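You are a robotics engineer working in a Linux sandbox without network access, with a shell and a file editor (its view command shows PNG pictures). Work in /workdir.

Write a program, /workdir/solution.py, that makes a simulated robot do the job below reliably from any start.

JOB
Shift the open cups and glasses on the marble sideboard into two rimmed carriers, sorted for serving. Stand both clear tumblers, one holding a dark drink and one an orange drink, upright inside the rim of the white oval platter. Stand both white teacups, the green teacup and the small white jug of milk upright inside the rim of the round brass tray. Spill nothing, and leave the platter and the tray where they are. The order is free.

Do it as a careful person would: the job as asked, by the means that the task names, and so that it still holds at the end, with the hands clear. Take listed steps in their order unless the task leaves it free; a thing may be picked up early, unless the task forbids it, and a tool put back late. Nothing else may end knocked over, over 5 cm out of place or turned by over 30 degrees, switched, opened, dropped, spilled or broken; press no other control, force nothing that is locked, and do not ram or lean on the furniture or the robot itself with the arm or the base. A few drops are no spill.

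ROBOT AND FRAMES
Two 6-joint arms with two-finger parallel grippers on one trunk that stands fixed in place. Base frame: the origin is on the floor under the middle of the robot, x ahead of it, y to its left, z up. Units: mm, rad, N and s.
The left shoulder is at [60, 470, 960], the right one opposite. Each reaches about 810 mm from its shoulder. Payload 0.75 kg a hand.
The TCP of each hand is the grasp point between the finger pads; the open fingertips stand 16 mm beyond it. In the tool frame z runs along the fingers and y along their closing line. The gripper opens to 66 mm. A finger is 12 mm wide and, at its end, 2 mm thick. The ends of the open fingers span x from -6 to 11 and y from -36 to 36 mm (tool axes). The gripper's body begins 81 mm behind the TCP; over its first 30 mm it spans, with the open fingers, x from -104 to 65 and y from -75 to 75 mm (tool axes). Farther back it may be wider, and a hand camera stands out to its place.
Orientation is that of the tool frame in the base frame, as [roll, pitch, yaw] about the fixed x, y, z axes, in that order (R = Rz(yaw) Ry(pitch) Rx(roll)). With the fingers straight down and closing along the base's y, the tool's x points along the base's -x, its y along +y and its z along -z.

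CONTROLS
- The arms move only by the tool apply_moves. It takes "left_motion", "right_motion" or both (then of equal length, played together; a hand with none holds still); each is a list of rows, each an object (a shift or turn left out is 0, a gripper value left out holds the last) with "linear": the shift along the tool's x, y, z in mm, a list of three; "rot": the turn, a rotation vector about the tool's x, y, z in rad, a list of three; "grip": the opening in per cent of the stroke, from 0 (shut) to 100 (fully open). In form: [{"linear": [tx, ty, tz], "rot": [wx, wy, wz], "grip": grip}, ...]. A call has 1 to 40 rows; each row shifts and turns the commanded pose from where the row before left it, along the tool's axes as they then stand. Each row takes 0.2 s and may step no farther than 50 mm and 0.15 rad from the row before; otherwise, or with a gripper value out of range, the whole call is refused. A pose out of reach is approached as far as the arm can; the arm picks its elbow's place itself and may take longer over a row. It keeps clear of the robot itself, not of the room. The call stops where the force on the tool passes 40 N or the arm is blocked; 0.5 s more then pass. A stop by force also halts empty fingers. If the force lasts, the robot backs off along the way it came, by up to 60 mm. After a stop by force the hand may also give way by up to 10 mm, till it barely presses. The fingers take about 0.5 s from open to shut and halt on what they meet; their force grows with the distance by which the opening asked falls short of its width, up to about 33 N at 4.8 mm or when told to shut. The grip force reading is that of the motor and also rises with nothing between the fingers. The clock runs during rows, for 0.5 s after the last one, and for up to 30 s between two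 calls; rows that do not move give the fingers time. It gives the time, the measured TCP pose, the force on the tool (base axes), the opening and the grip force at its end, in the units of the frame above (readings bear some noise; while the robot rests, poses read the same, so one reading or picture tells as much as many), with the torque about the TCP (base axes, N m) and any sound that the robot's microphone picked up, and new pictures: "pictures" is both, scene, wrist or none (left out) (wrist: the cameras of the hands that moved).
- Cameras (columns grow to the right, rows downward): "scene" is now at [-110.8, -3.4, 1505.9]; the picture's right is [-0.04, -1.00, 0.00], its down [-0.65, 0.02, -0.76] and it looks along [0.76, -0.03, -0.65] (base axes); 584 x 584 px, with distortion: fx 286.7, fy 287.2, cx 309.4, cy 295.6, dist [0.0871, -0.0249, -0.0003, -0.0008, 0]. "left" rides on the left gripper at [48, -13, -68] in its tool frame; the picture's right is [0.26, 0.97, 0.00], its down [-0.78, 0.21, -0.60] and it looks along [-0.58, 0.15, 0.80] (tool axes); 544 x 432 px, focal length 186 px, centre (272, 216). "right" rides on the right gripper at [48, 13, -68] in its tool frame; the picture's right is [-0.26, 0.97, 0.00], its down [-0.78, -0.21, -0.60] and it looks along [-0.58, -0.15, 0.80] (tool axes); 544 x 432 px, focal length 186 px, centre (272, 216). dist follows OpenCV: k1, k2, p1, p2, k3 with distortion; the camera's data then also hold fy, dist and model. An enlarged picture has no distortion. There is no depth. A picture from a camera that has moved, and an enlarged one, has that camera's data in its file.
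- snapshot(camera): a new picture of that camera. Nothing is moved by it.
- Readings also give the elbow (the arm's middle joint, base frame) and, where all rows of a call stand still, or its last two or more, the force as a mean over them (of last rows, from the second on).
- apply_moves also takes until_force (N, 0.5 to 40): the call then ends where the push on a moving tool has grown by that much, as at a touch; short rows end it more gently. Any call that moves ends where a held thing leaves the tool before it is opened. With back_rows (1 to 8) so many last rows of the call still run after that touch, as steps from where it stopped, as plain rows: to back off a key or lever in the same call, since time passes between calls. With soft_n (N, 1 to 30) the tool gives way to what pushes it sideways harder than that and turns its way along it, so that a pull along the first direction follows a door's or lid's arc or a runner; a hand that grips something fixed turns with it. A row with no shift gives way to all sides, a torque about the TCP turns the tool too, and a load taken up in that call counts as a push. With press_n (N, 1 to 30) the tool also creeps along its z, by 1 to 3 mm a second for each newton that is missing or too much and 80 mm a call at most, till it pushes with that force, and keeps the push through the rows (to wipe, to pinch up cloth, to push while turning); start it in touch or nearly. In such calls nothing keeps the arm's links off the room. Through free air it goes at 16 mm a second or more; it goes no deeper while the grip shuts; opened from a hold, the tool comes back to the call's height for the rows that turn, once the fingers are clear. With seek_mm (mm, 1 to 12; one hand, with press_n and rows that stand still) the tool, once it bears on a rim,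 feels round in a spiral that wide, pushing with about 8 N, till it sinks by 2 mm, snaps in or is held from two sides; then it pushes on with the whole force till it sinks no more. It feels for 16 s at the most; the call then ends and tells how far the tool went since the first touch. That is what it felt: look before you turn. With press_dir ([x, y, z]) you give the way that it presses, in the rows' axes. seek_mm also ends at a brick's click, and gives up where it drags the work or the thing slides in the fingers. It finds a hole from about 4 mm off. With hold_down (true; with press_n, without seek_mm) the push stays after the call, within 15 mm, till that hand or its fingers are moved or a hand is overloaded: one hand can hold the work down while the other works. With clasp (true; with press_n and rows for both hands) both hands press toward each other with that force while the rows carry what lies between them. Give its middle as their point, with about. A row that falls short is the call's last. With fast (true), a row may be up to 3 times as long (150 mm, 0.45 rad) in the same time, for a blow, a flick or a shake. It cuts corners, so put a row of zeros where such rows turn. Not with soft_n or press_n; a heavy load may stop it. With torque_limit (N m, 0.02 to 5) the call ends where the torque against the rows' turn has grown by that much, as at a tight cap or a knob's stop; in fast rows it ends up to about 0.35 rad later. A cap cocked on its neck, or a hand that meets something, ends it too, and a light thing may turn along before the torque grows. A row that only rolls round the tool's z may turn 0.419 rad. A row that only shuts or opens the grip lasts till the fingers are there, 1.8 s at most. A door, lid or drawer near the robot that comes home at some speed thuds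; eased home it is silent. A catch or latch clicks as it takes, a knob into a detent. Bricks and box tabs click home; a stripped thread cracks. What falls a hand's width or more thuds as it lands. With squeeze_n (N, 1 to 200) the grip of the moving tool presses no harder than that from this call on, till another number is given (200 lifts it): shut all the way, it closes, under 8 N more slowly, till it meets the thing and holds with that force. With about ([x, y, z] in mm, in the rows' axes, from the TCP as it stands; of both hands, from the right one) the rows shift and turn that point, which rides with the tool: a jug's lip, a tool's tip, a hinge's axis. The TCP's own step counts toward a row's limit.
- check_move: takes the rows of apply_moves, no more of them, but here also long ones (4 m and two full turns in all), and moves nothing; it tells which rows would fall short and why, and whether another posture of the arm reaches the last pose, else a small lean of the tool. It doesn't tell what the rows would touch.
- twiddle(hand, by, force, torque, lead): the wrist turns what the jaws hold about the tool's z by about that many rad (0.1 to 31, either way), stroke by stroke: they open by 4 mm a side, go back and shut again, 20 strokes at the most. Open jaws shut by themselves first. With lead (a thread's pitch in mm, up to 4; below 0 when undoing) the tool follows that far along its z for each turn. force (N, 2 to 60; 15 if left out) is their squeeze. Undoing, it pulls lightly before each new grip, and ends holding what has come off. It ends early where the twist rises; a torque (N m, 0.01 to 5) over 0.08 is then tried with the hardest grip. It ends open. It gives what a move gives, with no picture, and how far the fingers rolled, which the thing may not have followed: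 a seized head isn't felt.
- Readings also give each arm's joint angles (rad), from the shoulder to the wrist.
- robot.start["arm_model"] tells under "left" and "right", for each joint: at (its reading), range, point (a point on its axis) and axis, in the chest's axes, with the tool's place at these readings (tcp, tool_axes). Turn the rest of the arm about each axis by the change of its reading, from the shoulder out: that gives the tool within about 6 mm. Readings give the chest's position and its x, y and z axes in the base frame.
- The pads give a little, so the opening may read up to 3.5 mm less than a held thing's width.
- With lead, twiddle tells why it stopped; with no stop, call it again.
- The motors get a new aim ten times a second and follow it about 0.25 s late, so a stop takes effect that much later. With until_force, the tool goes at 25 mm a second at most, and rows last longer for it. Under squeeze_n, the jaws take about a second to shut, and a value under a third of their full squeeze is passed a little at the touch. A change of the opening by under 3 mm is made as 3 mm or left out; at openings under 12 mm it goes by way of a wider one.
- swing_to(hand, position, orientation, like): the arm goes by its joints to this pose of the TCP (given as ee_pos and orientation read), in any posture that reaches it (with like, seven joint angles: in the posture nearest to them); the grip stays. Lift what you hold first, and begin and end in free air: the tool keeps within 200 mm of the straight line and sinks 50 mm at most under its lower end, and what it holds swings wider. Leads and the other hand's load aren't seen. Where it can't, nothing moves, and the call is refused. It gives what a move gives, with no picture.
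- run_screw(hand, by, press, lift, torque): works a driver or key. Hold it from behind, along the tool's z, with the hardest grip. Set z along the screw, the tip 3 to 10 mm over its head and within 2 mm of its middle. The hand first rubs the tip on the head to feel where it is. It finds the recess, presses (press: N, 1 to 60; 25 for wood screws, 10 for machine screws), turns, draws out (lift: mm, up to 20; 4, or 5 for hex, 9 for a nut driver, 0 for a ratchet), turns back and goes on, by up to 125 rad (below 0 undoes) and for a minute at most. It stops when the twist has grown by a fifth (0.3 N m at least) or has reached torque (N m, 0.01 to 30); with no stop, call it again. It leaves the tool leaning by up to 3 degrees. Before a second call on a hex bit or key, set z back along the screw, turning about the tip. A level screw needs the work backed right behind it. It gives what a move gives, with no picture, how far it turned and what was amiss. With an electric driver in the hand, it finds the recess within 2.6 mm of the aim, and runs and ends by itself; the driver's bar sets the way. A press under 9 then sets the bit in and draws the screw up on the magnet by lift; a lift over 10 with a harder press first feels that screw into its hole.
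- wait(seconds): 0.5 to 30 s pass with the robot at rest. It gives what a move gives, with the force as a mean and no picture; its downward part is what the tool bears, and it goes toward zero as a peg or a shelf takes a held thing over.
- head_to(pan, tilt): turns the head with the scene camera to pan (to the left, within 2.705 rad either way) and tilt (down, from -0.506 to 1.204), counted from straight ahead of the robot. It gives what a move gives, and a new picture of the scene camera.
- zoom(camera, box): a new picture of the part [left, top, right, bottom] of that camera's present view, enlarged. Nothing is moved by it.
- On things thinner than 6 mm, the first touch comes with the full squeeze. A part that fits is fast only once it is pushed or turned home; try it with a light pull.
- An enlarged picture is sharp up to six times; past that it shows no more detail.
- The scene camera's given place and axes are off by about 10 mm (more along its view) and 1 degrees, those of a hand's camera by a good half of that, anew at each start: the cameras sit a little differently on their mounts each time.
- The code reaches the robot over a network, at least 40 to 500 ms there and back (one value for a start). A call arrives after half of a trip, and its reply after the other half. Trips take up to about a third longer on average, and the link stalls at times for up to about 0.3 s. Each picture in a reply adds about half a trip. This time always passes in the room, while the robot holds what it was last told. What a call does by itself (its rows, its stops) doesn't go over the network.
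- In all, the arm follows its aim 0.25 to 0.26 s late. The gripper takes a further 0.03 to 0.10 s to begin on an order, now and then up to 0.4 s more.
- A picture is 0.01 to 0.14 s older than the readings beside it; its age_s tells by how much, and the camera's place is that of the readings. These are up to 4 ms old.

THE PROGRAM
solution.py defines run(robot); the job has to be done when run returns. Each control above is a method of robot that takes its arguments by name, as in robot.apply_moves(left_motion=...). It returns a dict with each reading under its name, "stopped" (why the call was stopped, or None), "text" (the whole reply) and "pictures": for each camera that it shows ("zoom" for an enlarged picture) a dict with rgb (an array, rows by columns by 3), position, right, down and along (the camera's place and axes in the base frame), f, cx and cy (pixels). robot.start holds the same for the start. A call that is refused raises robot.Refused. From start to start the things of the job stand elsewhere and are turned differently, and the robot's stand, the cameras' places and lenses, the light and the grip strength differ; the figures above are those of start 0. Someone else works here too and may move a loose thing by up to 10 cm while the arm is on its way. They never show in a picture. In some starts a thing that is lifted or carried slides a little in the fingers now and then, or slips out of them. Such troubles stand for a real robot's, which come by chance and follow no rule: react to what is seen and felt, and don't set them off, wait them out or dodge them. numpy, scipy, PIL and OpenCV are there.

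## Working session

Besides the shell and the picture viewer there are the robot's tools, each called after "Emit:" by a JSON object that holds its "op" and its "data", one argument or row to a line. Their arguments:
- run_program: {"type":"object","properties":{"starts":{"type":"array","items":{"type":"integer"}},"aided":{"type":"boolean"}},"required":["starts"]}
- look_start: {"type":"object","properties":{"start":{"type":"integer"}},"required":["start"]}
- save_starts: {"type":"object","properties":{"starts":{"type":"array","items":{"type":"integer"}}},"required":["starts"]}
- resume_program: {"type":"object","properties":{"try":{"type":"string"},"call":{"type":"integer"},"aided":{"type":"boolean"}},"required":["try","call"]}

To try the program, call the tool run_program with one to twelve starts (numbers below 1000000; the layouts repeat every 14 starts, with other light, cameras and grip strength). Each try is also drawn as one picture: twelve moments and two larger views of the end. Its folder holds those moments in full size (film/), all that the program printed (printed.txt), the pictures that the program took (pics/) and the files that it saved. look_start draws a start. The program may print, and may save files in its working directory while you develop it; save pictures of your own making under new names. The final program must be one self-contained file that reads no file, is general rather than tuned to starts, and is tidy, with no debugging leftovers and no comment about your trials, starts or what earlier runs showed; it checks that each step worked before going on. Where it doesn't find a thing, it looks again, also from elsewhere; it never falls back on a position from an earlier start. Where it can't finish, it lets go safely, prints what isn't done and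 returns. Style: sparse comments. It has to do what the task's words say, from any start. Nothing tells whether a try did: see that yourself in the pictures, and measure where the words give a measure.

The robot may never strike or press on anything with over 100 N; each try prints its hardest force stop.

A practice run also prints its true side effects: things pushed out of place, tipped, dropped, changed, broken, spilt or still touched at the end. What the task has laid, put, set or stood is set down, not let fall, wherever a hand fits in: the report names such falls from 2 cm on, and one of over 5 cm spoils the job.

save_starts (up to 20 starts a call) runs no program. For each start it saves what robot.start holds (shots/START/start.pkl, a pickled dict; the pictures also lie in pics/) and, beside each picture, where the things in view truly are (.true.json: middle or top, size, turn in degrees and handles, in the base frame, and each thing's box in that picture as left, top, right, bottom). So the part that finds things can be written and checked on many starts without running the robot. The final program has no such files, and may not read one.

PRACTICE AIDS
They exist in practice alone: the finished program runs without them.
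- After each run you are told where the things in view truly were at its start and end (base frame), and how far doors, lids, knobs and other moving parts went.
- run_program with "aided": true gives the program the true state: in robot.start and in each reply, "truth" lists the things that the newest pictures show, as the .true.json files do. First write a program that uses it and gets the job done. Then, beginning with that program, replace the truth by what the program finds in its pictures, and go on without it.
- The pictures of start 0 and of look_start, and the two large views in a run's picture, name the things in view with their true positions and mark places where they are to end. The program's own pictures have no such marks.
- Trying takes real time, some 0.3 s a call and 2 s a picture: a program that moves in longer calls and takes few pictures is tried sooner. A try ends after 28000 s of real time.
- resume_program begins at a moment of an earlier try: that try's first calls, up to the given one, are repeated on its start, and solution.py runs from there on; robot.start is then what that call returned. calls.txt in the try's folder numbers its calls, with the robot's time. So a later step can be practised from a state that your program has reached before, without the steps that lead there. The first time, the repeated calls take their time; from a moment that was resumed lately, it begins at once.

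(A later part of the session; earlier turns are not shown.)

Emit:
{"op": "run_program", "data": {
  "starts": [64,65,66,67,68,69,70,71,72,73,74,75]
}}

```text
start 64: the program ran to its end; ended at 550 s after 345 calls; force stops 0; side effects: none; picture: runs/020_start64/film.png
truly, at the start (base frame, mm): tumbler middle [516.0, -344.0, 976.0], turned 93.0 degrees; platter top [535.0, -110.0, 936.0], turned 0.0 degrees; tumbler middle [385.0, -336.0, 976.0], turned -88.0 degrees; teacup middle [467.0, -498.0, 961.0], turned 38.0 degrees; brass tray top [520.0, 190.0, 933.0], turned -90.0 degrees; teacup middle [410.0, 442.0, 961.0], turned 90.0 degrees; teacup middle [530.0, 442.0, 961.0], turned 90.0 degrees; milk jug middle [529.0, 707.0, 980.0], turned 4.0 degrees; brass tray middle [520.0, 190.0, 943.0], turned -90.0 degrees; drawer key middle [365.0, 140.0, 842.0], turned to -0.0 degrees (shut 0.0, open 90.0); silk daisy middle [547.0, 457.0, 1181.0], turned -90.0 degrees; candle drawer ring middle [352.0, -595.0, 832.0], turned to 0.0 degrees (shut 0.0, open 120.0); silk marigold middle [588.0, 419.0, 1181.0], turned -90.0 degrees; silk marigold middle [570.0, 444.0, 1212.0], turned -90.0 degrees; silk marigold middle [609.0, 408.0, 1205.0], turned -90.0 degrees; silk marigold middle [684.0, -377.0, 1182.0], turned -90.0 degrees
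truly, at the end (base frame, mm): tumbler middle [479.0, -110.0, 982.0], turned 102.0 degrees; platter top [535.0, -110.0, 936.0], turned 0.0 degrees; tumbler middle [582.0, -110.0, 982.0], turned -69.0 degrees; teacup middle [457.0, 114.0, 965.0], turned 136.0 degrees; brass tray top [520.0, 190.0, 933.0], turned -90.0 degrees; teacup middle [615.0, 156.0, 965.0], turned 63.0 degrees; teacup middle [576.0, 272.0, 965.0], turned 8.0 degrees; milk jug middle [449.0, 223.0, 984.0], turned -46.0 degrees; candle drawer ring middle [352.0, -595.0, 832.0], turned to 0.0 degrees (shut 0.0, open 120.0); silk marigold middle [551.0, 581.0, 1183.0], turned -90.0 degrees; silk marigold middle [546.0, 509.0, 1181.0], turned -90.0 degrees; silk marigold middle [545.0, 536.0, 1219.0], turned -90.0 degrees; silver drawer ring middle [352.0, 435.0, 832.0], turned to 0.0 degrees (shut 0.0, open 120.0); silk daisy middle [547.0, 457.0, 1181.0], turned -90.0 degrees; silk marigold middle [583.0, 614.0, 1183.0], turned -90.0 degrees; silk marigold middle [572.0, 587.0, 1217.0], turned -90.0 degrees
truly, parts that move: drawer key turns from 0 (shut) to 90 (open) degrees: -0 at the start, -0 to -0 on the way, -0 at the end; candle drawer ring turns from 0 (shut) to 120 (open) degrees: 0 at the start, 0 to 0 on the way, 0 at the end; silver drawer ring turns from 0 (shut) to 120 (open) degrees: 0 at the start, 0 to 0 on the way, 0 at the end; silver drawer slides from 0 (shut) to 400 (open) mm: 0 at the start, 0 to 0 on the way, 0 at the end; candle drawer slides from 0 (shut) to 400 (open) mm: 0 at the start, 0 to 0 on the way, 0 at the end; linen drawer ring turns from 0 (shut) to 120 (open) degrees: 0 at the start, 0 to 0 on the way, 0 at the end; linen drawer slides from 0 (shut) to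 400 (open) mm: 0 at the start, 0 to 0 on the way, 0 at the end
All six vessels stand on their carriers.

start 65: the program ran to its end; ended at 571 s after 363 calls; force stops 0; side effects: none; picture: runs/020_start65/film.png
truly, at the start (base frame, mm): tumbler middle [534.0, -350.0, 976.0], turned 98.0 degrees; platter top [485.0, -160.0, 936.0], turned 0.0 degrees; tumbler middle [358.0, -350.0, 976.0], turned -156.0 degrees; teacup middle [511.0, -552.0, 961.0], turned -84.0 degrees; brass tray top [470.0, 140.0, 933.0], turned -90.0 degrees; teacup middle [349.0, 397.0, 961.0], turned -145.0 degrees; teacup middle [480.0, 392.0, 961.0], turned 90.0 degrees; milk jug middle [354.0, 616.0, 980.0], turned 95.0 degrees; brass tray middle [470.0, 140.0, 943.0], turned -90.0 degrees; serving platter middle [485.0, -160.0, 944.0], turned 0.0 degrees; drawer key middle [315.0, 90.0, 842.0], turned to -0.0 degrees (shut 0.0, open 90.0); silver drawer ring middle [302.0, -185.0, 832.0], turned to 0.0 degrees (shut 0.0, open 120.0); silk daisy middle [497.0, 407.0, 1181.0], turned -90.0 degrees; silk marigold middle [538.0, 369.0, 1181.0], turned -90.0 degrees; silk marigold middle [520.0, 394.0, 1212.0], turned -90.0 degrees; silk marigold middle [559.0, 358.0, 1205.0], turned -90.0 degrees
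truly, at the end (base frame, mm): tumbler middle [435.0, -159.0, 982.0], turned 121.0 degrees; platter top [485.0, -160.0, 936.0], turned 0.0 degrees; tumbler middle [537.0, -160.0, 982.0], turned -140.0 degrees; teacup middle [442.0, 35.0, 965.0], turned -67.0 degrees; brass tray top [470.0, 140.0, 933.0], turned -90.0 degrees; teacup middle [554.0, 112.0, 965.0], turned -176.0 degrees; teacup middle [511.0, 231.0, 965.0], turned 11.0 degrees; milk jug middle [407.0, 170.0, 984.0], turned -7.0 degrees; candle drawer ring middle [302.0, -645.0, 832.0], turned to 0.0 degrees (shut 0.0, open 120.0); silk marigold middle [501.0, 531.0, 1183.0], turned -90.0 degrees; silk marigold middle [496.0, 459.0, 1181.0], turned -90.0 degrees; silk marigold middle [495.0, 486.0, 1219.0], turned -90.0 degrees; silk marigold middle [533.0, 564.0, 1183.0], turned -90.0 degrees; silk marigold middle [522.0, 537.0, 1217.0], turned -90.0 degrees; linen drawer ring middle [302.0, 845.0, 832.0], turned to 0.0 degrees (shut 0.0, open 120.0); silk daisy middle [497.0, 407.0, 1181.0], turned -90.0 degrees
truly, parts that move: drawer key turns from 0 (shut) to 90 (open) degrees: -0 at the start, -0 to -0 on the way, -0 at the end; silver drawer ring turns from 0 (shut) to 120 (open) degrees: 0 at the start, 0 to 0 on the way, 0 at the end; candle drawer ring turns from 0 (shut) to 120 (open) degrees: 0 at the start, 0 to 0 on the way, 0 at the end; linen drawer ring turns from 0 (shut) to 120 (open) degrees: 0 at the start, 0 to 0 on the way, 0 at the end; candle drawer slides from 0 (shut) to 400 (open) mm: 0 at the start, 0 to 0 on the way, 0 at the end; silver drawer slides from 0 (shut) to 400 (open) mm: 0 at the start, 0 to 0 on the way, 0 at the end; silver drawer ring turns from 0 (shut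) to 120 (open) degrees: 0 at the start, 0 to 0 on the way, 0 at the end; silver drawer ring turns from 0 (shut) to 120 (open) degrees: 0 at the start, 0 to 0 on the way, 0 at the end
Trouble: the teacup is not seen where it was.
All six vessels stand on their carriers.

start 66: the program ran to its end; ended at 656 s after 400 calls; force stops 0; side effects: none; picture: runs/020_start66/film.png
truly, at the start (base frame, mm): tumbler middle [614.0, -449.0, 976.0], turned 66.0 degrees; platter top [535.0, -160.0, 936.0], turned 0.0 degrees; tumbler middle [395.0, -346.0, 976.0], turned 100.0 degrees; teacup middle [463.0, -557.0, 961.0], turned -86.0 degrees; brass tray top [520.0, 140.0, 933.0], turned -90.0 degrees; teacup middle [410.0, 392.0, 961.0], turned 90.0 degrees; teacup middle [530.0, 392.0, 961.0], turned 90.0 degrees; milk jug middle [488.0, 622.0, 980.0], turned 79.0 degrees; candle drawer ring middle [352.0, -645.0, 832.0], turned to 0.0 degrees (shut 0.0, open 120.0); drawer key middle [365.0, 90.0, 842.0], turned to -0.0 degrees (shut 0.0, open 90.0); brass tray middle [520.0, 140.0, 943.0], turned -90.0 degrees; silk daisy middle [547.0, 407.0, 1181.0], turned -90.0 degrees; silk marigold middle [588.0, 369.0, 1181.0], turned -90.0 degrees; silk marigold middle [570.0, 394.0, 1212.0], turned -90.0 degrees; silk marigold middle [609.0, 358.0, 1205.0], turned -90.0 degrees; silver drawer ring middle [352.0, 385.0, 832.0], turned to 0.0 degrees (shut 0.0, open 120.0)
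truly, at the end (base frame, mm): tumbler middle [501.0, -163.0, 982.0], turned 116.0 degrees; tumbler middle [589.0, -161.0, 982.0], turned 118.0 degrees; teacup middle [514.0, 55.0, 965.0], turned 16.0 degrees; brass tray top [520.0, 140.0, 933.0], turned -90.0 degrees; teacup middle [614.0, 124.0, 965.0], turned 71.0 degrees; teacup middle [554.0, 238.0, 965.0], turned 23.0 degrees; milk jug middle [430.0, 177.0, 984.0], turned 62.0 degrees; candle drawer ring middle [352.0, -645.0, 832.0], turned to 0.0 degrees (shut 0.0, open 120.0); silk marigold middle [551.0, 531.0, 1183.0], turned -90.0 degrees; silk marigold middle [546.0, 459.0, 1181.0], turned -90.0 degrees; linen drawer ring middle [352.0, 845.0, 832.0], turned to 0.0 degrees (shut 0.0, open 120.0); silk marigold middle [545.0, 486.0, 1219.0], turned -90.0 degrees; silk marigold middle [583.0, 564.0, 1183.0], turned -90.0 degrees; silk marigold middle [572.0, 537.0, 1217.0], turned -90.0 degrees; silk daisy middle [547.0, 407.0, 1181.0], turned -90.0 degrees
truly, parts that move: candle drawer ring turns from 0 (shut) to 120 (open) degrees: 0 at the start, 0 to 0 on the way, 0 at the end; drawer key turns from 0 (shut) to 90 (open) degrees: -0 at the start, -0 to -0 on the way, -0 at the end; silver drawer ring turns from 0 (shut) to 120 (open) degrees: 0 at the start, 0 to 0 on the way, 0 at the end; linen drawer ring turns from 0 (shut) to 120 (open) degrees: 0 at the start, 0 to 0 on the way, 0 at the end; candle drawer slides from 0 (shut) to 400 (open) mm: 0 at the start, 0 to 0 on the way, 0 at the end; silver drawer slides from 0 (shut) to 400 (open) mm: 0 at the start, 0 to 0 on the way, 0 at the end
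Not done. Not on its carrier: []. Not found: ['tumbler'].

start 67: the program ran to its end; ended at 725 s after 440 calls; force stops 0; side effects: none; picture: runs/020_start67/film.png
truly, at the start (base frame, mm): tumbler middle [566.0, -396.0, 976.0], turned 2.0 degrees; platter top [535.0, -160.0, 936.0], turned 0.0 degrees; tumbler middle [424.0, -364.0, 976.0], turned 34.0 degrees; teacup middle [522.0, -522.0, 961.0], turned 84.0 degrees; brass tray top [520.0, 140.0, 933.0], turned -90.0 degrees; teacup middle [396.0, 387.0, 961.0], turned -109.0 degrees; teacup middle [530.0, 392.0, 961.0], turned 90.0 degrees; milk jug middle [435.0, 583.0, 980.0], turned 154.0 degrees; brass tray middle [520.0, 140.0, 943.0], turned -90.0 degrees; silk daisy middle [547.0, 407.0, 1181.0], turned -90.0 degrees; drawer key middle [365.0, 90.0, 842.0], turned to -0.0 degrees (shut 0.0, open 90.0); silk marigold middle [588.0, 369.0, 1181.0], turned -90.0 degrees; silver drawer ring middle [352.0, -185.0, 832.0], turned to 0.0 degrees (shut 0.0, open 120.0); silk marigold middle [570.0, 394.0, 1212.0], turned -90.0 degrees; serving platter middle [535.0, -160.0, 944.0], turned 0.0 degrees; silk marigold middle [609.0, 358.0, 1205.0], turned -90.0 degrees
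truly, at the end (base frame, mm): tumbler middle [477.0, -160.0, 982.0], turned 49.0 degrees; tumbler middle [587.0, -161.0, 982.0], turned 48.0 degrees; teacup middle [474.0, 51.0, 965.0], turned 163.0 degrees; brass tray top [520.0, 140.0, 933.0], turned -90.0 degrees; teacup middle [606.0, 106.0, 965.0], turned -138.0 degrees; teacup middle [551.0, 236.0, 965.0], turned 26.0 degrees; milk jug middle [422.0, 174.0, 984.0], turned 95.0 degrees; candle drawer ring middle [352.0, -645.0, 832.0], turned to 0.0 degrees (shut 0.0, open 120.0); silk marigold middle [551.0, 531.0, 1183.0], turned -90.0 degrees; silk marigold middle [546.0, 459.0, 1181.0], turned -90.0 degrees; linen drawer ring middle [352.0, 845.0, 832.0], turned to 0.0 degrees (shut 0.0, open 120.0); silk marigold middle [545.0, 486.0, 1219.0], turned -90.0 degrees; silk marigold middle [583.0, 564.0, 1183.0], turned -90.0 degrees; silk marigold middle [572.0, 537.0, 1217.0], turned -90.0 degrees; silk daisy middle [547.0, 407.0, 1181.0], turned -90.0 degrees; silver drawer ring middle [352.0, 385.0, 832.0], turned to 0.0 degrees (shut 0.0, open 120.0)
truly, parts that move: drawer key turns from 0 (shut) to 90 (open) degrees: -0 at the start, -0 to -0 on the way, -0 at the end; silver drawer ring turns from 0 (shut) to 120 (open) degrees: 0 at the start, 0 to 0 on the way, 0 at the end; linen drawer ring turns from 0 (shut) to 120 (open) degrees: 0 at the start, 0 to 0 on the way, 0 at the end; candle drawer ring turns from 0 (shut) to 120 (open) degrees: 0 at the start, 0 to 0 on the way, 0 at the end; candle drawer slides from 0 (shut) to 400 (open) mm: 0 at the start, 0 to 0 on the way, 0 at the end; silver drawer slides from 0 (shut) to 400 (open) mm: 0 at the start, 0 to 0 on the way, 0 at the end
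Trouble: the teacup has slid in the fingers.
All six vessels stand on their carriers.

start 68: the program ran to its end; ended at 553 s after 338 calls; force stops 0; side effects: none; picture: runs/020_start68/film.png
truly, at the start (base frame, mm): tumbler middle [449.0, -464.0, 976.0], turned -84.0 degrees; platter top [435.0, -210.0, 936.0], turned 0.0 degrees; tumbler middle [336.0, -440.0, 976.0], turned 143.0 degrees; teacup middle [404.0, -588.0, 961.0], turned -149.0 degrees; brass tray top [420.0, 90.0, 933.0], turned -90.0 degrees; teacup middle [302.0, 349.0, 961.0], turned 149.0 degrees; teacup middle [430.0, 342.0, 961.0], turned 90.0 degrees; milk jug middle [304.0, 576.0, 980.0], turned 100.0 degrees; brass tray middle [420.0, 90.0, 943.0], turned -90.0 degrees; silk marigold middle [488.0, 319.0, 1181.0], turned -90.0 degrees; serving platter middle [435.0, -210.0, 944.0], turned 0.0 degrees; silk daisy middle [447.0, 357.0, 1181.0], turned -90.0 degrees; silk marigold middle [470.0, 344.0, 1212.0], turned -90.0 degrees; silk marigold middle [509.0, 308.0, 1205.0], turned -90.0 degrees; drawer key middle [265.0, 40.0, 842.0], turned to -0.0 degrees (shut 0.0, open 90.0); silk daisy middle [544.0, 312.0, 1183.0], turned -90.0 degrees
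truly, at the end (base frame, mm): tumbler middle [389.0, -207.0, 982.0], turned -43.0 degrees; tumbler middle [490.0, -211.0, 982.0], turned 159.0 degrees; teacup middle [407.0, -9.0, 965.0], turned -147.0 degrees; teacup middle [503.0, 93.0, 965.0], turned 154.0 degrees; teacup middle [447.0, 193.0, 965.0], turned 15.0 degrees; milk jug middle [351.0, 111.0, 984.0], turned 4.0 degrees; silk marigold middle [451.0, 481.0, 1183.0], turned -90.0 degrees; candle drawer ring middle [252.0, -695.0, 832.0], turned to 0.0 degrees (shut 0.0, open 120.0); silk marigold middle [483.0, 514.0, 1183.0], turned -90.0 degrees; linen drawer ring middle [252.0, 795.0, 832.0], turned to 0.0 degrees (shut 0.0, open 120.0); silk marigold middle [446.0, 409.0, 1181.0], turned -90.0 degrees; silk marigold middle [472.0, 487.0, 1217.0], turned -90.0 degrees; silk marigold middle [445.0, 436.0, 1219.0], turned -90.0 degrees; silk daisy middle [447.0, 357.0, 1181.0], turned -90.0 degrees; silk marigold middle [517.0, 517.0, 1213.0], turned -90.0 degrees; silk marigold middle [555.0, 520.0, 1184.0], turned -90.0 degrees
truly, parts that move: drawer key turns from 0 (shut) to 90 (open) degrees: -0 at the start, -0 to -0 on the way, -0 at the end; silver drawer ring turns from 0 (shut) to 120 (open) degrees: 0 at the start, 0 to 0 on the way, 0 at the end; candle drawer ring turns from 0 (shut) to 120 (open) degrees: 0 at the start, 0 to 0 on the way, 0 at the end; candle drawer slides from 0 (shut) to 400 (open) mm: 0 at the start, 0 to 0 on the way, 0 at the end; silver drawer slides from 0 (shut) to 400 (open) mm: 0 at the start, 0 to 0 on the way, 0 at the end; linen drawer ring turns from 0 (shut) to 120 (open) degrees: 0 at the start, 0 to 0 on the way, 0 at the end
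All six vessels stand on their carriers.

start 69: the program ran to its end; ended at 559 s after 330 calls; force stops 0; side effects: none; picture: runs/020_start69/film.png
truly, at the start (base frame, mm): tumbler middle [526.0, -481.0, 976.0], turned -56.0 degrees; platter top [485.0, -160.0, 936.0], turned 0.0 degrees; tumbler middle [328.0, -352.0, 976.0], turned 76.0 degrees; teacup middle [355.0, -539.0, 961.0], turned 20.0 degrees; brass tray top [470.0, 140.0, 933.0], turned -90.0 degrees; teacup middle [357.0, 466.0, 961.0], turned 91.0 degrees; teacup middle [480.0, 392.0, 961.0], turned 90.0 degrees; milk jug middle [347.0, 598.0, 980.0], turned 93.0 degrees; brass tray middle [470.0, 140.0, 943.0], turned -90.0 degrees; drawer key middle [315.0, 90.0, 842.0], turned to -0.0 degrees (shut 0.0, open 90.0); candle drawer ring middle [302.0, -645.0, 832.0], turned to 0.0 degrees (shut 0.0, open 120.0); silk marigold middle [538.0, 369.0, 1181.0], turned -90.0 degrees; silk daisy middle [497.0, 407.0, 1181.0], turned -90.0 degrees; silk marigold middle [559.0, 358.0, 1205.0], turned -90.0 degrees; silk marigold middle [520.0, 394.0, 1212.0], turned -90.0 degrees; silk daisy middle [594.0, 362.0, 1183.0], turned -90.0 degrees
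truly, at the end (base frame, mm): tumbler middle [438.0, -159.0, 982.0], turned -14.0 degrees; tumbler middle [538.0, -159.0, 982.0], turned 90.0 degrees; teacup middle [445.0, 63.0, 965.0], turned 79.0 degrees; brass tray top [470.0, 140.0, 933.0], turned -90.0 degrees; teacup middle [569.0, 124.0, 965.0], turned 59.0 degrees; teacup middle [522.0, 237.0, 965.0], turned 8.0 degrees; milk jug middle [408.0, 179.0, 984.0], turned -6.0 degrees; candle drawer ring middle [302.0, -645.0, 832.0], turned to 0.0 degrees (shut 0.0, open 120.0); silk marigold middle [501.0, 531.0, 1183.0], turned -90.0 degrees; silk marigold middle [496.0, 459.0, 1181.0], turned -90.0 degrees; silk marigold middle [495.0, 486.0, 1219.0], turned -90.0 degrees; silk marigold middle [533.0, 564.0, 1183.0], turned -90.0 degrees; silk marigold middle [522.0, 537.0, 1217.0], turned -90.0 degrees; linen drawer ring middle [302.0, 845.0, 832.0], turned to 0.0 degrees (shut 0.0, open 120.0); silk daisy middle [497.0, 407.0, 1181.0], turned -90.0 degrees; silver drawer ring middle [302.0, 385.0, 832.0], turned to 0.0 degrees (shut 0.0, open 120.0)
truly, parts that move: drawer key turns from 0 (shut) to 90 (open) degrees: -0 at the start, -0 to -0 on the way, -0 at the end; candle drawer ring turns from 0 (shut) to 120 (open) degrees: 0 at the start, 0 to 0 on the way, 0 at the end; linen drawer ring turns from 0 (shut) to 120 (open) degrees: 0 at the start, 0 to 0 on the way, 0 at the end; silver drawer ring turns from 0 (shut) to 120 (open) degrees: 0 at the start, 0 to 0 on the way, 0 at the end; candle drawer slides from 0 (shut) to 400 (open) mm: 0 at the start, 0 to 0 on the way, 0 at the end; silver drawer slides from 0 (shut) to 400 (open) mm: 0 at the start, 0 to 0 on the way, 0 at the end; silver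 drawer ring turns from 0 (shut) to 120 (open) degrees: 0 at the start, 0 to 0 on the way, 0 at the end; silver drawer ring turns from 0 (shut) to 120 (open) degrees: 0 at the start, 0 to 0 on the way, 0 at the end
All six vessels stand on their carriers.

start 70: the program ran to its end; ended at 530 s after 343 calls; force stops 0; side effects: none; picture: runs/020_start70/film.png
truly, at the start (base frame, mm): tumbler middle [588.0, -481.0, 976.0], turned 116.0 degrees; platter top [535.0, -210.0, 936.0], turned 0.0 degrees; tumbler middle [389.0, -412.0, 976.0], turned -61.0 degrees; teacup middle [423.0, -550.0, 961.0], turned 83.0 degrees; brass tray top [520.0, 90.0, 933.0], turned -90.0 degrees; teacup middle [389.0, 342.0, 961.0], turned 88.0 degrees; teacup middle [530.0, 342.0, 961.0], turned 90.0 degrees; milk jug middle [434.0, 552.0, 980.0], turned -101.0 degrees; drawer key middle [365.0, 40.0, 842.0], turned to -0.0 degrees (shut 0.0, open 90.0); brass tray middle [520.0, 90.0, 943.0], turned -90.0 degrees; silk daisy middle [547.0, 357.0, 1181.0], turned -90.0 degrees; candle drawer ring middle [352.0, -695.0, 832.0], turned to 0.0 degrees (shut 0.0, open 120.0); silk marigold middle [570.0, 344.0, 1212.0], turned -90.0 degrees; silk marigold middle [546.0, 409.0, 1181.0], turned -90.0 degrees; silver drawer ring middle [352.0, 335.0, 832.0], turned to 0.0 degrees (shut 0.0, open 120.0); silk marigold middle [609.0, 308.0, 1205.0], turned -90.0 degrees
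truly, at the end (base frame, mm): tumbler middle [490.0, -207.0, 982.0], turned 159.0 degrees; tumbler middle [588.0, -211.0, 982.0], turned -42.0 degrees; teacup middle [519.0, -3.0, 965.0], turned 167.0 degrees; teacup middle [613.0, 112.0, 965.0], turned 98.0 degrees; teacup middle [430.0, 75.0, 965.0], turned -6.0 degrees; milk jug middle [486.0, 180.0, 984.0], turned -172.0 degrees; candle drawer ring middle [352.0, -695.0, 832.0], turned to 0.0 degrees (shut 0.0, open 120.0); linen drawer ring middle [352.0, 795.0, 832.0], turned to 0.0 degrees (shut 0.0, open 120.0); silk marigold middle [551.0, 481.0, 1183.0], turned -90.0 degrees; silk marigold middle [546.0, 409.0, 1181.0], turned -90.0 degrees; silk marigold middle [583.0, 514.0, 1183.0], turned -90.0 degrees; silk marigold middle [545.0, 436.0, 1219.0], turned -90.0 degrees; silk marigold middle [572.0, 487.0, 1217.0], turned -90.0 degrees
truly, parts that move: drawer key turns from 0 (shut) to 90 (open) degrees: -0 at the start, -0 to -0 on the way, -0 at the end; candle drawer ring turns from 0 (shut) to 120 (open) degrees: 0 at the start, 0 to 0 on the way, 0 at the end; silver drawer ring turns from 0 (shut) to 120 (open) degrees: 0 at the start, 0 to 0 on the way, 0 at the end; linen drawer ring turns from 0 (shut) to 120 (open) degrees: 0 at the start, 0 to 0 on the way, 0 at the end; candle drawer slides from 0 (shut) to 400 (open) mm: 0 at the start, 0 to 0 on the way, 0 at the end; silver drawer slides from 0 (shut) to 400 (open) mm: 0 at the start, 0 to 0 on the way, 0 at the end
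All six vessels stand on their carriers.

start 71: the program ran to its end; ended at 567 s after 348 calls; force stops 0; side effects: none; picture: runs/020_start71/film.png
truly, at the start (base frame, mm): tumbler middle [482.0, -372.0, 976.0], turned 179.0 degrees; platter top [485.0, -160.0, 936.0], turned 0.0 degrees; tumbler middle [343.0, -428.0, 976.0], turned 170.0 degrees; teacup middle [469.0, -510.0, 961.0], turned 54.0 degrees; brass tray top [470.0, 140.0, 933.0], turned -90.0 degrees; teacup middle [336.0, 404.0, 961.0], turned -103.0 degrees; teacup middle [480.0, 392.0, 961.0], turned 90.0 degrees; milk jug middle [382.0, 603.0, 980.0], turned 131.0 degrees; brass tray middle [470.0, 140.0, 943.0], turned -90.0 degrees; drawer key middle [315.0, 90.0, 842.0], turned to -0.0 degrees (shut 0.0, open 90.0); serving platter middle [485.0, -160.0, 944.0], turned 0.0 degrees; silver drawer ring middle [302.0, -185.0, 832.0], turned to 0.0 degrees (shut 0.0, open 120.0); silk daisy middle [497.0, 407.0, 1181.0], turned -90.0 degrees; silk marigold middle [538.0, 369.0, 1181.0], turned -90.0 degrees; silk marigold middle [520.0, 394.0, 1212.0], turned -90.0 degrees; silk marigold middle [559.0, 358.0, 1205.0], turned -90.0 degrees
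truly, at the end (base frame, mm): tumbler middle [437.0, -159.0, 982.0], turned -159.0 degrees; tumbler middle [534.0, -162.0, 982.0], turned -171.0 degrees; teacup middle [441.0, 66.0, 965.0], turned 72.0 degrees; brass tray top [470.0, 140.0, 933.0], turned -90.0 degrees; teacup middle [561.0, 97.0, 965.0], turned -113.0 degrees; teacup middle [523.0, 235.0, 965.0], turned 22.0 degrees; milk jug middle [387.0, 203.0, 984.0], turned 84.0 degrees; silk marigold middle [501.0, 531.0, 1183.0], turned -90.0 degrees; candle drawer ring middle [302.0, -645.0, 832.0], turned to 0.0 degrees (shut 0.0, open 120.0); silk marigold middle [496.0, 459.0, 1181.0], turned -90.0 degrees; silk marigold middle [495.0, 486.0, 1219.0], turned -90.0 degrees; silk marigold middle [533.0, 564.0, 1183.0], turned -90.0 degrees; silk marigold middle [522.0, 537.0, 1217.0], turned -90.0 degrees; linen drawer ring middle [302.0, 845.0, 832.0], turned to 0.0 degrees (shut 0.0, open 120.0); silk daisy middle [497.0, 407.0, 1181.0], turned -90.0 degrees; silver drawer ring middle [302.0, 385.0, 832.0], turned to 0.0 degrees (shut 0.0, open 120.0)
truly, parts that move: drawer key turns from 0 (shut) to 90 (open) degrees: -0 at the start, -0 to -0 on the way, -0 at the end; silver drawer ring turns from 0 (shut) to 120 (open) degrees: 0 at the start, 0 to 0 on the way, 0 at the end; candle drawer ring turns from 0 (shut) to 120 (open) degrees: 0 at the start, 0 to 0 on the way, 0 at the end; linen drawer ring turns from 0 (shut) to 120 (open) degrees: 0 at the start, 0 to 0 on the way, 0 at the end; silver drawer slides from 0 (shut) to 400 (open) mm: 0 at the start, 0 to 0 on the way, 0 at the end; candle drawer slides from 0 (shut) to 400 (open) mm: 0 at the start, 0 to 0 on the way, 0 at the end
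All six vessels stand on their carriers.

start 72: the program ran to its end; ended at 534 s after 349 calls; force stops 0; side effects: none; picture: runs/020_start72/film.png
truly, at the start (base frame, mm): tumbler middle [570.0, -397.0, 976.0], turned 86.0 degrees; platter top [535.0, -110.0, 936.0], turned 0.0 degrees; tumbler middle [457.0, -359.0, 976.0], turned -122.0 degrees; teacup middle [541.0, -496.0, 961.0], turned -180.0 degrees; brass tray top [520.0, 190.0, 933.0], turned -90.0 degrees; teacup middle [399.0, 458.0, 961.0], turned -134.0 degrees; teacup middle [530.0, 442.0, 961.0], turned 90.0 degrees; milk jug middle [429.0, 651.0, 980.0], turned -16.0 degrees; brass tray middle [520.0, 190.0, 943.0], turned -90.0 degrees; candle drawer ring middle [352.0, -595.0, 832.0], turned to 0.0 degrees (shut 0.0, open 120.0); drawer key middle [365.0, 140.0, 842.0], turned to -0.0 degrees (shut 0.0, open 90.0); silk daisy middle [547.0, 457.0, 1181.0], turned -90.0 degrees; silk marigold middle [588.0, 419.0, 1181.0], turned -90.0 degrees; silk marigold middle [570.0, 444.0, 1212.0], turned -90.0 degrees; silk marigold middle [609.0, 408.0, 1205.0], turned -90.0 degrees; silk marigold middle [546.0, 509.0, 1181.0], turned -90.0 degrees
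truly, at the end (base frame, mm): tumbler middle [493.0, -113.0, 982.0], turned 122.0 degrees; platter top [535.0, -110.0, 936.0], turned 0.0 degrees; tumbler middle [591.0, -106.0, 982.0], turned -109.0 degrees; teacup middle [483.0, 106.0, 965.0], turned -170.0 degrees; brass tray top [520.0, 190.0, 933.0], turned -90.0 degrees; teacup middle [603.0, 154.0, 965.0], turned 173.0 degrees; teacup middle [569.0, 282.0, 965.0], turned 23.0 degrees; milk jug middle [447.0, 220.0, 984.0], turned -36.0 degrees; candle drawer ring middle [352.0, -595.0, 832.0], turned to 0.0 degrees (shut 0.0, open 120.0); silk marigold middle [551.0, 581.0, 1183.0], turned -90.0 degrees; silk marigold middle [546.0, 509.0, 1181.0], turned -90.0 degrees; silk marigold middle [545.0, 536.0, 1219.0], turned -90.0 degrees; silk daisy middle [547.0, 457.0, 1181.0], turned -90.0 degrees; silver drawer ring middle [352.0, 435.0, 832.0], turned to 0.0 degrees (shut 0.0, open 120.0); silk marigold middle [572.0, 587.0, 1217.0], turned -90.0 degrees; silk marigold middle [583.0, 614.0, 1183.0], turned -90.0 degrees
truly, parts that move: candle drawer ring turns from 0 (shut) to 120 (open) degrees: 0 at the start, 0 to 0 on the way, 0 at the end; drawer key turns from 0 (shut) to 90 (open) degrees: -0 at the start, -0 to -0 on the way, -0 at the end; silver drawer ring turns from 0 (shut) to 120 (open) degrees: 0 at the start, 0 to 0 on the way, 0 at the end; linen drawer ring turns from 0 (shut) to 120 (open) degrees: 0 at the start, 0 to 0 on the way, 0 at the end; silver drawer slides from 0 (shut) to 400 (open) mm: 0 at the start, 0 to 0 on the way, 0 at the end; candle drawer slides from 0 (shut) to 400 (open) mm: 0 at the start, 0 to 0 on the way, 0 at the end
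All six vessels stand on their carriers.

start 73: the program ran to its end; ended at 719 s after 385 calls; force stops 0; side effects: none; picture: runs/020_start73/film.png
truly, at the start (base frame, mm): tumbler middle [590.0, -451.0, 976.0], turned 153.0 degrees; platter top [535.0, -160.0, 936.0], turned 0.0 degrees; tumbler middle [447.0, -347.0, 976.0], turned -172.0 degrees; teacup middle [397.0, -566.0, 961.0], turned -143.0 degrees; brass tray top [520.0, 140.0, 933.0], turned -90.0 degrees; teacup middle [403.0, 421.0, 961.0], turned 55.0 degrees; teacup middle [530.0, 392.0, 961.0], turned 90.0 degrees; milk jug middle [501.0, 656.0, 980.0], turned 46.0 degrees; silk daisy middle [547.0, 407.0, 1181.0], turned -90.0 degrees; brass tray middle [520.0, 140.0, 943.0], turned -90.0 degrees; silk marigold middle [588.0, 369.0, 1181.0], turned -90.0 degrees; candle drawer ring middle [352.0, -645.0, 832.0], turned to 0.0 degrees (shut 0.0, open 120.0); drawer key middle [365.0, 90.0, 842.0], turned to -0.0 degrees (shut 0.0, open 90.0); silk marigold middle [570.0, 394.0, 1212.0], turned -90.0 degrees; silk marigold middle [546.0, 459.0, 1181.0], turned -90.0 degrees; silk marigold middle [609.0, 358.0, 1205.0], turned -90.0 degrees
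truly, at the end (base frame, mm): tumbler middle [486.0, -159.0, 982.0], turned -168.0 degrees; tumbler middle [582.0, -161.0, 982.0], turned 166.0 degrees; teacup middle [479.0, 52.0, 965.0], turned -156.0 degrees; brass tray top [520.0, 140.0, 933.0], turned -90.0 degrees; teacup middle [620.0, 122.0, 965.0], turned 51.0 degrees; teacup middle [577.0, 235.0, 965.0], turned 13.0 degrees; milk jug middle [455.0, 185.0, 984.0], turned -7.0 degrees; candle drawer ring middle [352.0, -645.0, 832.0], turned to 0.0 degrees (shut 0.0, open 120.0); silk marigold middle [551.0, 531.0, 1183.0], turned -90.0 degrees; silk marigold middle [546.0, 459.0, 1181.0], turned -90.0 degrees; linen drawer ring middle [352.0, 845.0, 832.0], turned to 0.0 degrees (shut 0.0, open 120.0); silk marigold middle [545.0, 486.0, 1219.0], turned -90.0 degrees; silk marigold middle [583.0, 564.0, 1183.0], turned -90.0 degrees; silk marigold middle [572.0, 537.0, 1217.0], turned -90.0 degrees; silk daisy middle [547.0, 407.0, 1181.0], turned -90.0 degrees; silver drawer ring middle [352.0, 385.0, 832.0], turned to 0.0 degrees (shut 0.0, open 120.0)
truly, parts that move: candle drawer ring turns from 0 (shut) to 120 (open) degrees: 0 at the start, 0 to 0 on the way, 0 at the end; drawer key turns from 0 (shut) to 90 (open) degrees: -0 at the start, -0 to -0 on the way, -0 at the end; linen drawer ring turns from 0 (shut) to 120 (open) degrees: 0 at the start, 0 to 0 on the way, 0 at the end; silver drawer ring turns from 0 (shut) to 120 (open) degrees: 0 at the start, 0 to 0 on the way, 0 at the end; silver drawer slides from 0 (shut) to 400 (open) mm: 0 at the start, 0 to 0 on the way, 0 at the end; candle drawer slides from 0 (shut) to 400 (open) mm: 0 at the start, 0 to 0 on the way, 0 at the end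; linen drawer slides from 0 (shut) to 400 (open) mm: 0 at the start, 0 to 0 on the way, 0 at the end
Trouble: the tumbler has slid in the fingers.
Trouble: the tumbler has slid in the fingers.
Trouble: the handle of the milk jug points elsewhere.
All six vessels stand on their carriers.

start 74: the program ran to its end; ended at 708 s after 399 calls; force stops 0; side effects: none; picture: runs/020_start74/film.png
truly, at the start (base frame, mm): tumbler middle [555.0, -324.0, 976.0], turned 42.0 degrees; platter top [535.0, -110.0, 936.0], turned 0.0 degrees; tumbler middle [410.0, -290.0, 976.0], turned -90.0 degrees; teacup middle [394.0, -406.0, 961.0], turned -95.0 degrees; brass tray top [520.0, 190.0, 933.0], turned -90.0 degrees; teacup middle [379.0, 436.0, 961.0], turned -89.0 degrees; teacup middle [530.0, 442.0, 961.0], turned 90.0 degrees; milk jug middle [464.0, 651.0, 980.0], turned -172.0 degrees; candle drawer ring middle [352.0, -595.0, 832.0], turned to 0.0 degrees (shut 0.0, open 120.0); brass tray middle [520.0, 190.0, 943.0], turned -90.0 degrees; drawer key middle [365.0, 140.0, 842.0], turned to -0.0 degrees (shut 0.0, open 90.0); silk daisy middle [547.0, 457.0, 1181.0], turned -90.0 degrees; silk marigold middle [588.0, 419.0, 1181.0], turned -90.0 degrees; silk marigold middle [570.0, 444.0, 1212.0], turned -90.0 degrees; silk marigold middle [609.0, 408.0, 1205.0], turned -90.0 degrees; silk marigold middle [546.0, 509.0, 1181.0], turned -90.0 degrees
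truly, at the end (base frame, mm): tumbler middle [479.0, -113.0, 982.0], turned 86.0 degrees; tumbler middle [589.0, -115.0, 982.0], turned -80.0 degrees; teacup middle [491.0, 107.0, 965.0], turned 5.0 degrees; brass tray top [520.0, 190.0, 933.0], turned -90.0 degrees; teacup middle [612.0, 143.0, 965.0], turned -125.0 degrees; teacup middle [574.0, 284.0, 965.0], turned 19.0 degrees; milk jug middle [412.0, 222.0, 984.0], turned -150.0 degrees; candle drawer ring middle [352.0, -595.0, 832.0], turned to 0.0 degrees (shut 0.0, open 120.0); silk marigold middle [551.0, 581.0, 1183.0], turned -90.0 degrees; silk marigold middle [546.0, 509.0, 1181.0], turned -90.0 degrees; silk marigold middle [545.0, 536.0, 1219.0], turned -90.0 degrees; silver drawer ring middle [352.0, 435.0, 832.0], turned to 0.0 degrees (shut 0.0, open 120.0); silk daisy middle [547.0, 457.0, 1181.0], turned -90.0 degrees; silk marigold middle [583.0, 614.0, 1183.0], turned -90.0 degrees; silk marigold middle [572.0, 587.0, 1217.0], turned -90.0 degrees; linen drawer ring middle [352.0, 895.0, 832.0], turned to 0.0 degrees (shut 0.0, open 120.0)
truly, parts that move: candle drawer ring turns from 0 (shut) to 120 (open) degrees: 0 at the start, 0 to 0 on the way, 0 at the end; drawer key turns from 0 (shut) to 90 (open) degrees: -0 at the start, -0 to -0 on the way, -0 at the end; candle drawer slides from 0 (shut) to 400 (open) mm: 0 at the start, 0 to 0 on the way, 0 at the end; silver drawer ring turns from 0 (shut) to 120 (open) degrees: 0 at the start, 0 to 0 on the way, 0 at the end; linen drawer ring turns from 0 (shut) to 120 (open) degrees: 0 at the start, 0 to 0 on the way, 0 at the end; silver drawer slides from 0 (shut) to 400 (open) mm: 0 at the start, 0 to 0 on the way, 0 at the end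; silver drawer ring turns from 0 (shut) to 120 (open) degrees: 0 at the start, 0 to 0 on the way, 0 at the end; silver drawer ring turns from 0 (shut) to 120 (open) degrees: 0 at the start, 0 to 0 on the way, 0 at the end
Trouble: the milk jug has slid in the fingers.
All six vessels stand on their carriers.

start 75: the program ran to its end; ended at 673 s after 349 calls; force stops 0; side effects: none; picture: runs/020_start75/film.png
truly, at the start (base frame, mm): tumbler middle [519.0, -414.0, 976.0], turned 161.0 degrees; platter top [535.0, -210.0, 936.0], turned 0.0 degrees; tumbler middle [410.0, -390.0, 976.0], turned -90.0 degrees; teacup middle [547.0, -619.0, 961.0], turned -51.0 degrees; brass tray top [520.0, 90.0, 933.0], turned -90.0 degrees; teacup middle [385.0, 357.0, 961.0], turned 104.0 degrees; teacup middle [530.0, 342.0, 961.0], turned 90.0 degrees; milk jug middle [389.0, 567.0, 980.0], turned 65.0 degrees; drawer key middle [365.0, 40.0, 842.0], turned to -0.0 degrees (shut 0.0, open 90.0); brass tray middle [520.0, 90.0, 943.0], turned -90.0 degrees; silver drawer ring middle [352.0, -235.0, 832.0], turned to 0.0 degrees (shut 0.0, open 120.0); serving platter middle [535.0, -210.0, 944.0], turned 0.0 degrees; silk daisy middle [547.0, 357.0, 1181.0], turned -90.0 degrees; silk marigold middle [588.0, 319.0, 1181.0], turned -90.0 degrees; silk marigold middle [570.0, 344.0, 1212.0], turned -90.0 degrees; silk marigold middle [609.0, 308.0, 1205.0], turned -90.0 degrees
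truly, at the end (base frame, mm): tumbler middle [489.0, -212.0, 982.0], turned 172.0 degrees; tumbler middle [581.0, -211.0, 982.0], turned -87.0 degrees; teacup middle [529.0, 7.0, 965.0], turned 21.0 degrees; teacup middle [610.0, 106.0, 965.0], turned 97.0 degrees; teacup middle [528.0, 189.0, 965.0], turned 19.0 degrees; milk jug middle [443.0, 98.0, 984.0], turned 7.0 degrees; candle drawer ring middle [352.0, -695.0, 832.0], turned to 0.0 degrees (shut 0.0, open 120.0); linen drawer ring middle [352.0, 795.0, 832.0], turned to 0.0 degrees (shut 0.0, open 120.0); silk marigold middle [551.0, 481.0, 1183.0], turned -90.0 degrees; silk marigold middle [546.0, 409.0, 1181.0], turned -90.0 degrees; silk marigold middle [583.0, 514.0, 1183.0], turned -90.0 degrees; silk marigold middle [545.0, 436.0, 1219.0], turned -90.0 degrees; silk marigold middle [572.0, 487.0, 1217.0], turned -90.0 degrees
truly, parts that move: drawer key turns from 0 (shut) to 90 (open) degrees: -0 at the start, -0 to -0 on the way, -0 at the end; silver drawer ring turns from 0 (shut) to 120 (open) degrees: 0 at the start, 0 to 0 on the way, 0 at the end; linen drawer ring turns from 0 (shut) to 120 (open) degrees: 0 at the start, 0 to 0 on the way, 0 at the end; candle drawer ring turns from 0 (shut) to 120 (open) degrees: 0 at the start, 0 to 0 on the way, 0 at the end; silver drawer slides from 0 (shut) to 400 (open) mm: 0 at the start, 0 to 0 on the way, 0 at the end; candle drawer slides from 0 (shut) to 400 (open) mm: 0 at the start, 0 to 0 on the way, 0 at the end
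All six vessels stand on their carriers.
```

```bash
cd /workdir; grep -h mount runs/020_start*/log.txt; grep -E 'SURVEY|PLAN|scout|TROUBLE' runs/020_start66/log.txt | sed "s/\.0,/,/g; s/\.0\]/]/g; s/('brass.*tall urn[^)]*), //" | cut -c1-330 | tail -24; for s in 65 67 73 74; do echo == $s; grep -v '^follow' runs/020_start$s/log.txt | grep -B3 -A1 TROUBLE | sed "s/\.0,/,/g; s/\.0\]/]/g; s/('brass.*tall urn[^)]*), //"| cut -c1-270; done; ls runs/020_start66/pics | grep png | tail -60 | tr '\n' ' '
```

```text
mount 3 [  3.2   6.1   4.9   0.8  -0.3   0.3 516.3 197.4] 0.21
mount 3 [ -5.1  -4.7   4.7  -0.3   0.4  -0.3 467.6 135. ] 0.04
mount 3 [  7.7  10.8  -0.7  -0.   -0.2  -0.  518.7 134.3] 0.10
mount 3 [ 13.5  10.1 -24.3  -0.8  -0.3   0.  518.5 135.1] 0.18
mount 3 [  8.1  10.7  -4.8  -0.8   0.3  -0.5 418.   93.6] 0.07
mount 3 [ -3.8   3.5   9.6  -0.7   0.2  -0.1 467.3 135.6] 0.08
mount 3 [  7.5   0.   -2.6   0.6  -0.9   0.8 516.4  79.6] 0.09
mount 3 [  6.2  14.2  -7.5   0.3   0.2  -0.4 465.  148.3] 0.12
mount 3 [ -1.1   4.1   6.6  -0.2  -0.2   0.3 519.3 175. ] 0.06
mount 3 [-10.1  -5.1   4.7   0.   -0.3   0.6 514.9 141.2] 0.05
mount 3 [ -4.3   8.1 -19.5   0.7  -0.4   0.6 519.3 176. ] 0.09
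mount 3 [ -1.3   0.6   3.3  -0.6   0.4  -0.4 515.6  84.7] 0.11
PLAN right teacup [ 453.5 -546.   930. ] -> [487.9  43.6 948. ] cost 19.95 tilt 47.29 phi -80.95 top 39.00
SURVEY [('teacup', [499, 46, 933], 15, 0.88), ('tumbler', [607, -453, 930], 0, 0.87), ('tumbler', [589, -167, 936], 0, 0.86), ('teacup', [531, 373, 930], 90, 0.78), ('teacup', [608, 107, 933], 70, 0.65), ('milk jug', [488, 598, 930], 80, 0.56)]
PLAN left teacup [530.5 372.8 930. ] -> [541.6 225.7 948. ] cost 19.80 tilt 47.29 phi 80.95 top 39.00
SURVEY [('teacup', [499, 46, 933], 15, 0.87), ('tumbler', [589, -167, 936], 0, 0.86), ('tumbler', [608, -453, 930], 0, 0.85), ('teacup', [544, 228, 933], 90, 0.77), ('teacup', [609, 107, 933], 70, 0.64), ('milk jug', [488, 597, 930], 80, 0.6)]
PLAN right tumbler [ 608.3 -453.4  930. ] -> [ 485.1 -164.8  951. ] cost 42.02 tilt 33.12 phi -129.53 top 39.00
scout left 35.00 tumbler 0.31 [321.9 569.7 919.4]
scout left 10.00 tumbler 0.46 [667.7 633.3 909.4]
scout left -15.00 tumbler 0.45 [653.8 407.7 934.4]
scout left -40.00 tumbler 0.28 [320.7 235.7 945.2]
scout right -35.00 tumbler 0.35 [ 429.5 -757.6  920.3]
scout right -10.00 tumbler 0.51 [ 636.  -392.   903.5]
scout right 15.00 tumbler 0.37 [ 544.7 -380.   917.7]
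scout right 40.00 tumbler 0.56 [ 429.5 -206.1  910.7]
SURVEY [('teacup', [498, 46, 933], 15, 0.88), ('tumbler', [500, -168, 936], 0, 0.82), ('teacup', [544, 228, 933], 90, 0.8), ('teacup', [608, 107, 933], 70, 0.72), ('milk jug', [488, 597, 930], 80, 0.6), ('tumbler', [589, -167, 936], 0, 0.86)]
PLAN left milk jug [487.6 597.  930. ] -> [426.6 158.7 948. ] cost 76.67 tilt 33.05 phi 107.60 top 39.00
scout left 35.00 tumbler 0.29 [353.8 592.6 876.7]
scout left 10.00 tumbler 0.43 [660.1 646.  900.7]
scout left -15.00 tumbler 0.33 [472.8 432.4 908.1]
scout left -40.00 tumbler 0.34 [339.9 237.7 935.5]
scout right -35.00 tumbler 0.37 [ 440.9 -766.6  913.9]
scout right -10.00 tumbler 0.33 [ 594.3 -403.3  916.9]
scout right 15.00 tumbler 0.39 [ 532.5 -379.1  921.8]
scout right 40.00 tumbler 0.49 [ 403.5 -228.3  929.4]
SURVEY [('teacup', [498, 46, 933], 15, 0.88), ('milk jug', [420, 156, 933], 60, 0.83), ('tumbler', [501, -168, 936], 0, 0.83), ('teacup', [608, 107, 933], 70, 0.7), ('teacup', [545, 228, 933], 90, 0.55), ('tumbler', [589, -167, 936], 0, 0.86)]
== 65
check tumbler [ 3.1 -1.3 -2.9] 0.88 0.00
check teacup [-2.2 -0.4  3.4] 0.87 0.00
check teacup [-0.1  7.1 -1.7] 0.13 0.00
TROUBLE the teacup is not seen where it was
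SURVEY [('tumbler', [536, -165, 936], 0, 0.87), ('teacup', [499, 223, 933], 90, 0.83), ('tumbler', [529, -354, 930], 0, 0.79), ('teacup', [562, 107, 933], -175, 0.73), ('teacup', [555, -461, 930], -85, 0.72), ('milk jug', [357, 591, 930], 95, 0.57)]
== 67
shut 5.00 32.80
hang 0.85 foot [-1.1 -1.4 -1.9] rot [-1.1 -0.8  1.1] open 4.80 depth 17.80 twist 1.96 
hang 0.87 foot [15.7 -3.1  2.3] rot [ -2.9 -12.4   5. ] open 3.10 depth 16.57 twist 14.79 
TROUBLE the teacup has slid in the fingers
down [ 447.  -350.2  945.3] -2.40 [0.4, 0.2, 4.4] 
== 73
miss [-0.1 -0.2  0.6]
shut 5.20 32.40
hang 0.81 foot [  1.5   0.6 -15. ] rot [0.2 1.  0. ] open 2.40 depth 6.88 twist 1.44 
TROUBLE the tumbler has slid in the fingers
down [ 447.4 -342.6  944.5] -0.20 [3, 0.5, 14.9] 
--
hang 0.66 foot [ -4.8  -2.2 -11.3] rot [-3.3  5.   0.2] open 3.50 depth 11.83 twist 5.91 
steer 0.73 seen 0.69 expected [ 581.3 -161.5  940.5] err [5.8 2.3 0. ] lean [-1.3  1.2  0. ] 
hang 0.72 foot [-1.7  1.  -1.4] rot [ 0.6  1.6 -0. ] open 3.50 depth 9.58 twist 7.34 
TROUBLE the tumbler has slid in the fingers
down [ 584.  -157.5  945.1] -2.70 [19.7, 11.2, 0.8] 
--
SURVEY [('tumbler', [583, -160, 936], 0, 0.86), ('teacup', [484, 59, 933], -155, 0.81), ('teacup', [607, 114, 933], 50, 0.79), ('tumbler', [486, -157, 936], 0, 0.78), ('teacup', [563, 234, 933], -35, 0.78), ('milk jug', [483, 642, 930], -105, 0.63)]
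PLAN left milk jug [482.6 642.1 930. ] -> [431.6 188.4 948. ] cost 75.62 tilt 33.05 phi -117.60 top 39.00
hover 0.68 off [11.  -1.8  4.5] vs expected [-0.7 -4.3  8.1] lean [-1.4 -2.7  0.5]
TROUBLE the handle of the milk jug points elsewhere
SURVEY [('tumbler', [486, -157, 936], 0, 0.81), ('tumbler', [584, -160, 936], 0, 0.81), ('teacup', [484, 59, 933], -155, 0.8), ('teacup', [607, 114, 933], 50, 0.78), ('teacup', [562, 234, 933], -35, 0.78), ('milk jug', [482, 641, 930], 45, 0.63)]
== 74
miss [-0.9  1.4  1.1]
shut 5.40 33.10
hang 0.73 foot [  3.5   1.1 -12.2] rot [ 1.7 -0.8 -2.7] open 4.30 depth 5.82 twist 1.98 
TROUBLE the milk jug has slid in the fingers
down [491.2 640.8 943.3] -2.30 [7.9, 6.1, 2.5] 
321_left.png 323_left.png 327_right.png 329_right.png 331_right.png 333_right.png 335_scene.png 336_zoom.png 338_left.png 339_zoom.png 340_zoom.png 341_zoom.png 342_zoom.png 343_scene.png 344_zoom.png 346_left.png 349_left.png 352_left.png 354_left.png 355_zoom.png 357_scene.png 358_zoom.png 360_left.png 361_scene.png 362_zoom.png 364_scene.png 365_zoom.png 366_zoom.png 367_zoom.png 369_left.png 370_zoom.png 372_left.png 384_zoom.png 385_zoom.png 386_scene.png 387_zoom.png 388_zoom.png 389_scene.png 390_zoom.png 391_zoom.png 392_scene.png 393_zoom.png 394_zoom.png 395_scene.png 396_zoom.png 397_zoom.png 398_scene.png 399_zoom.png 400_zoom.png 401_scene.png 402_zoom.png 403_zoom.png 405_left.png 407_left.png 409_left.png 411_left.png 414_right.png 416_right.png 419_right.png 421_right.png 
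```

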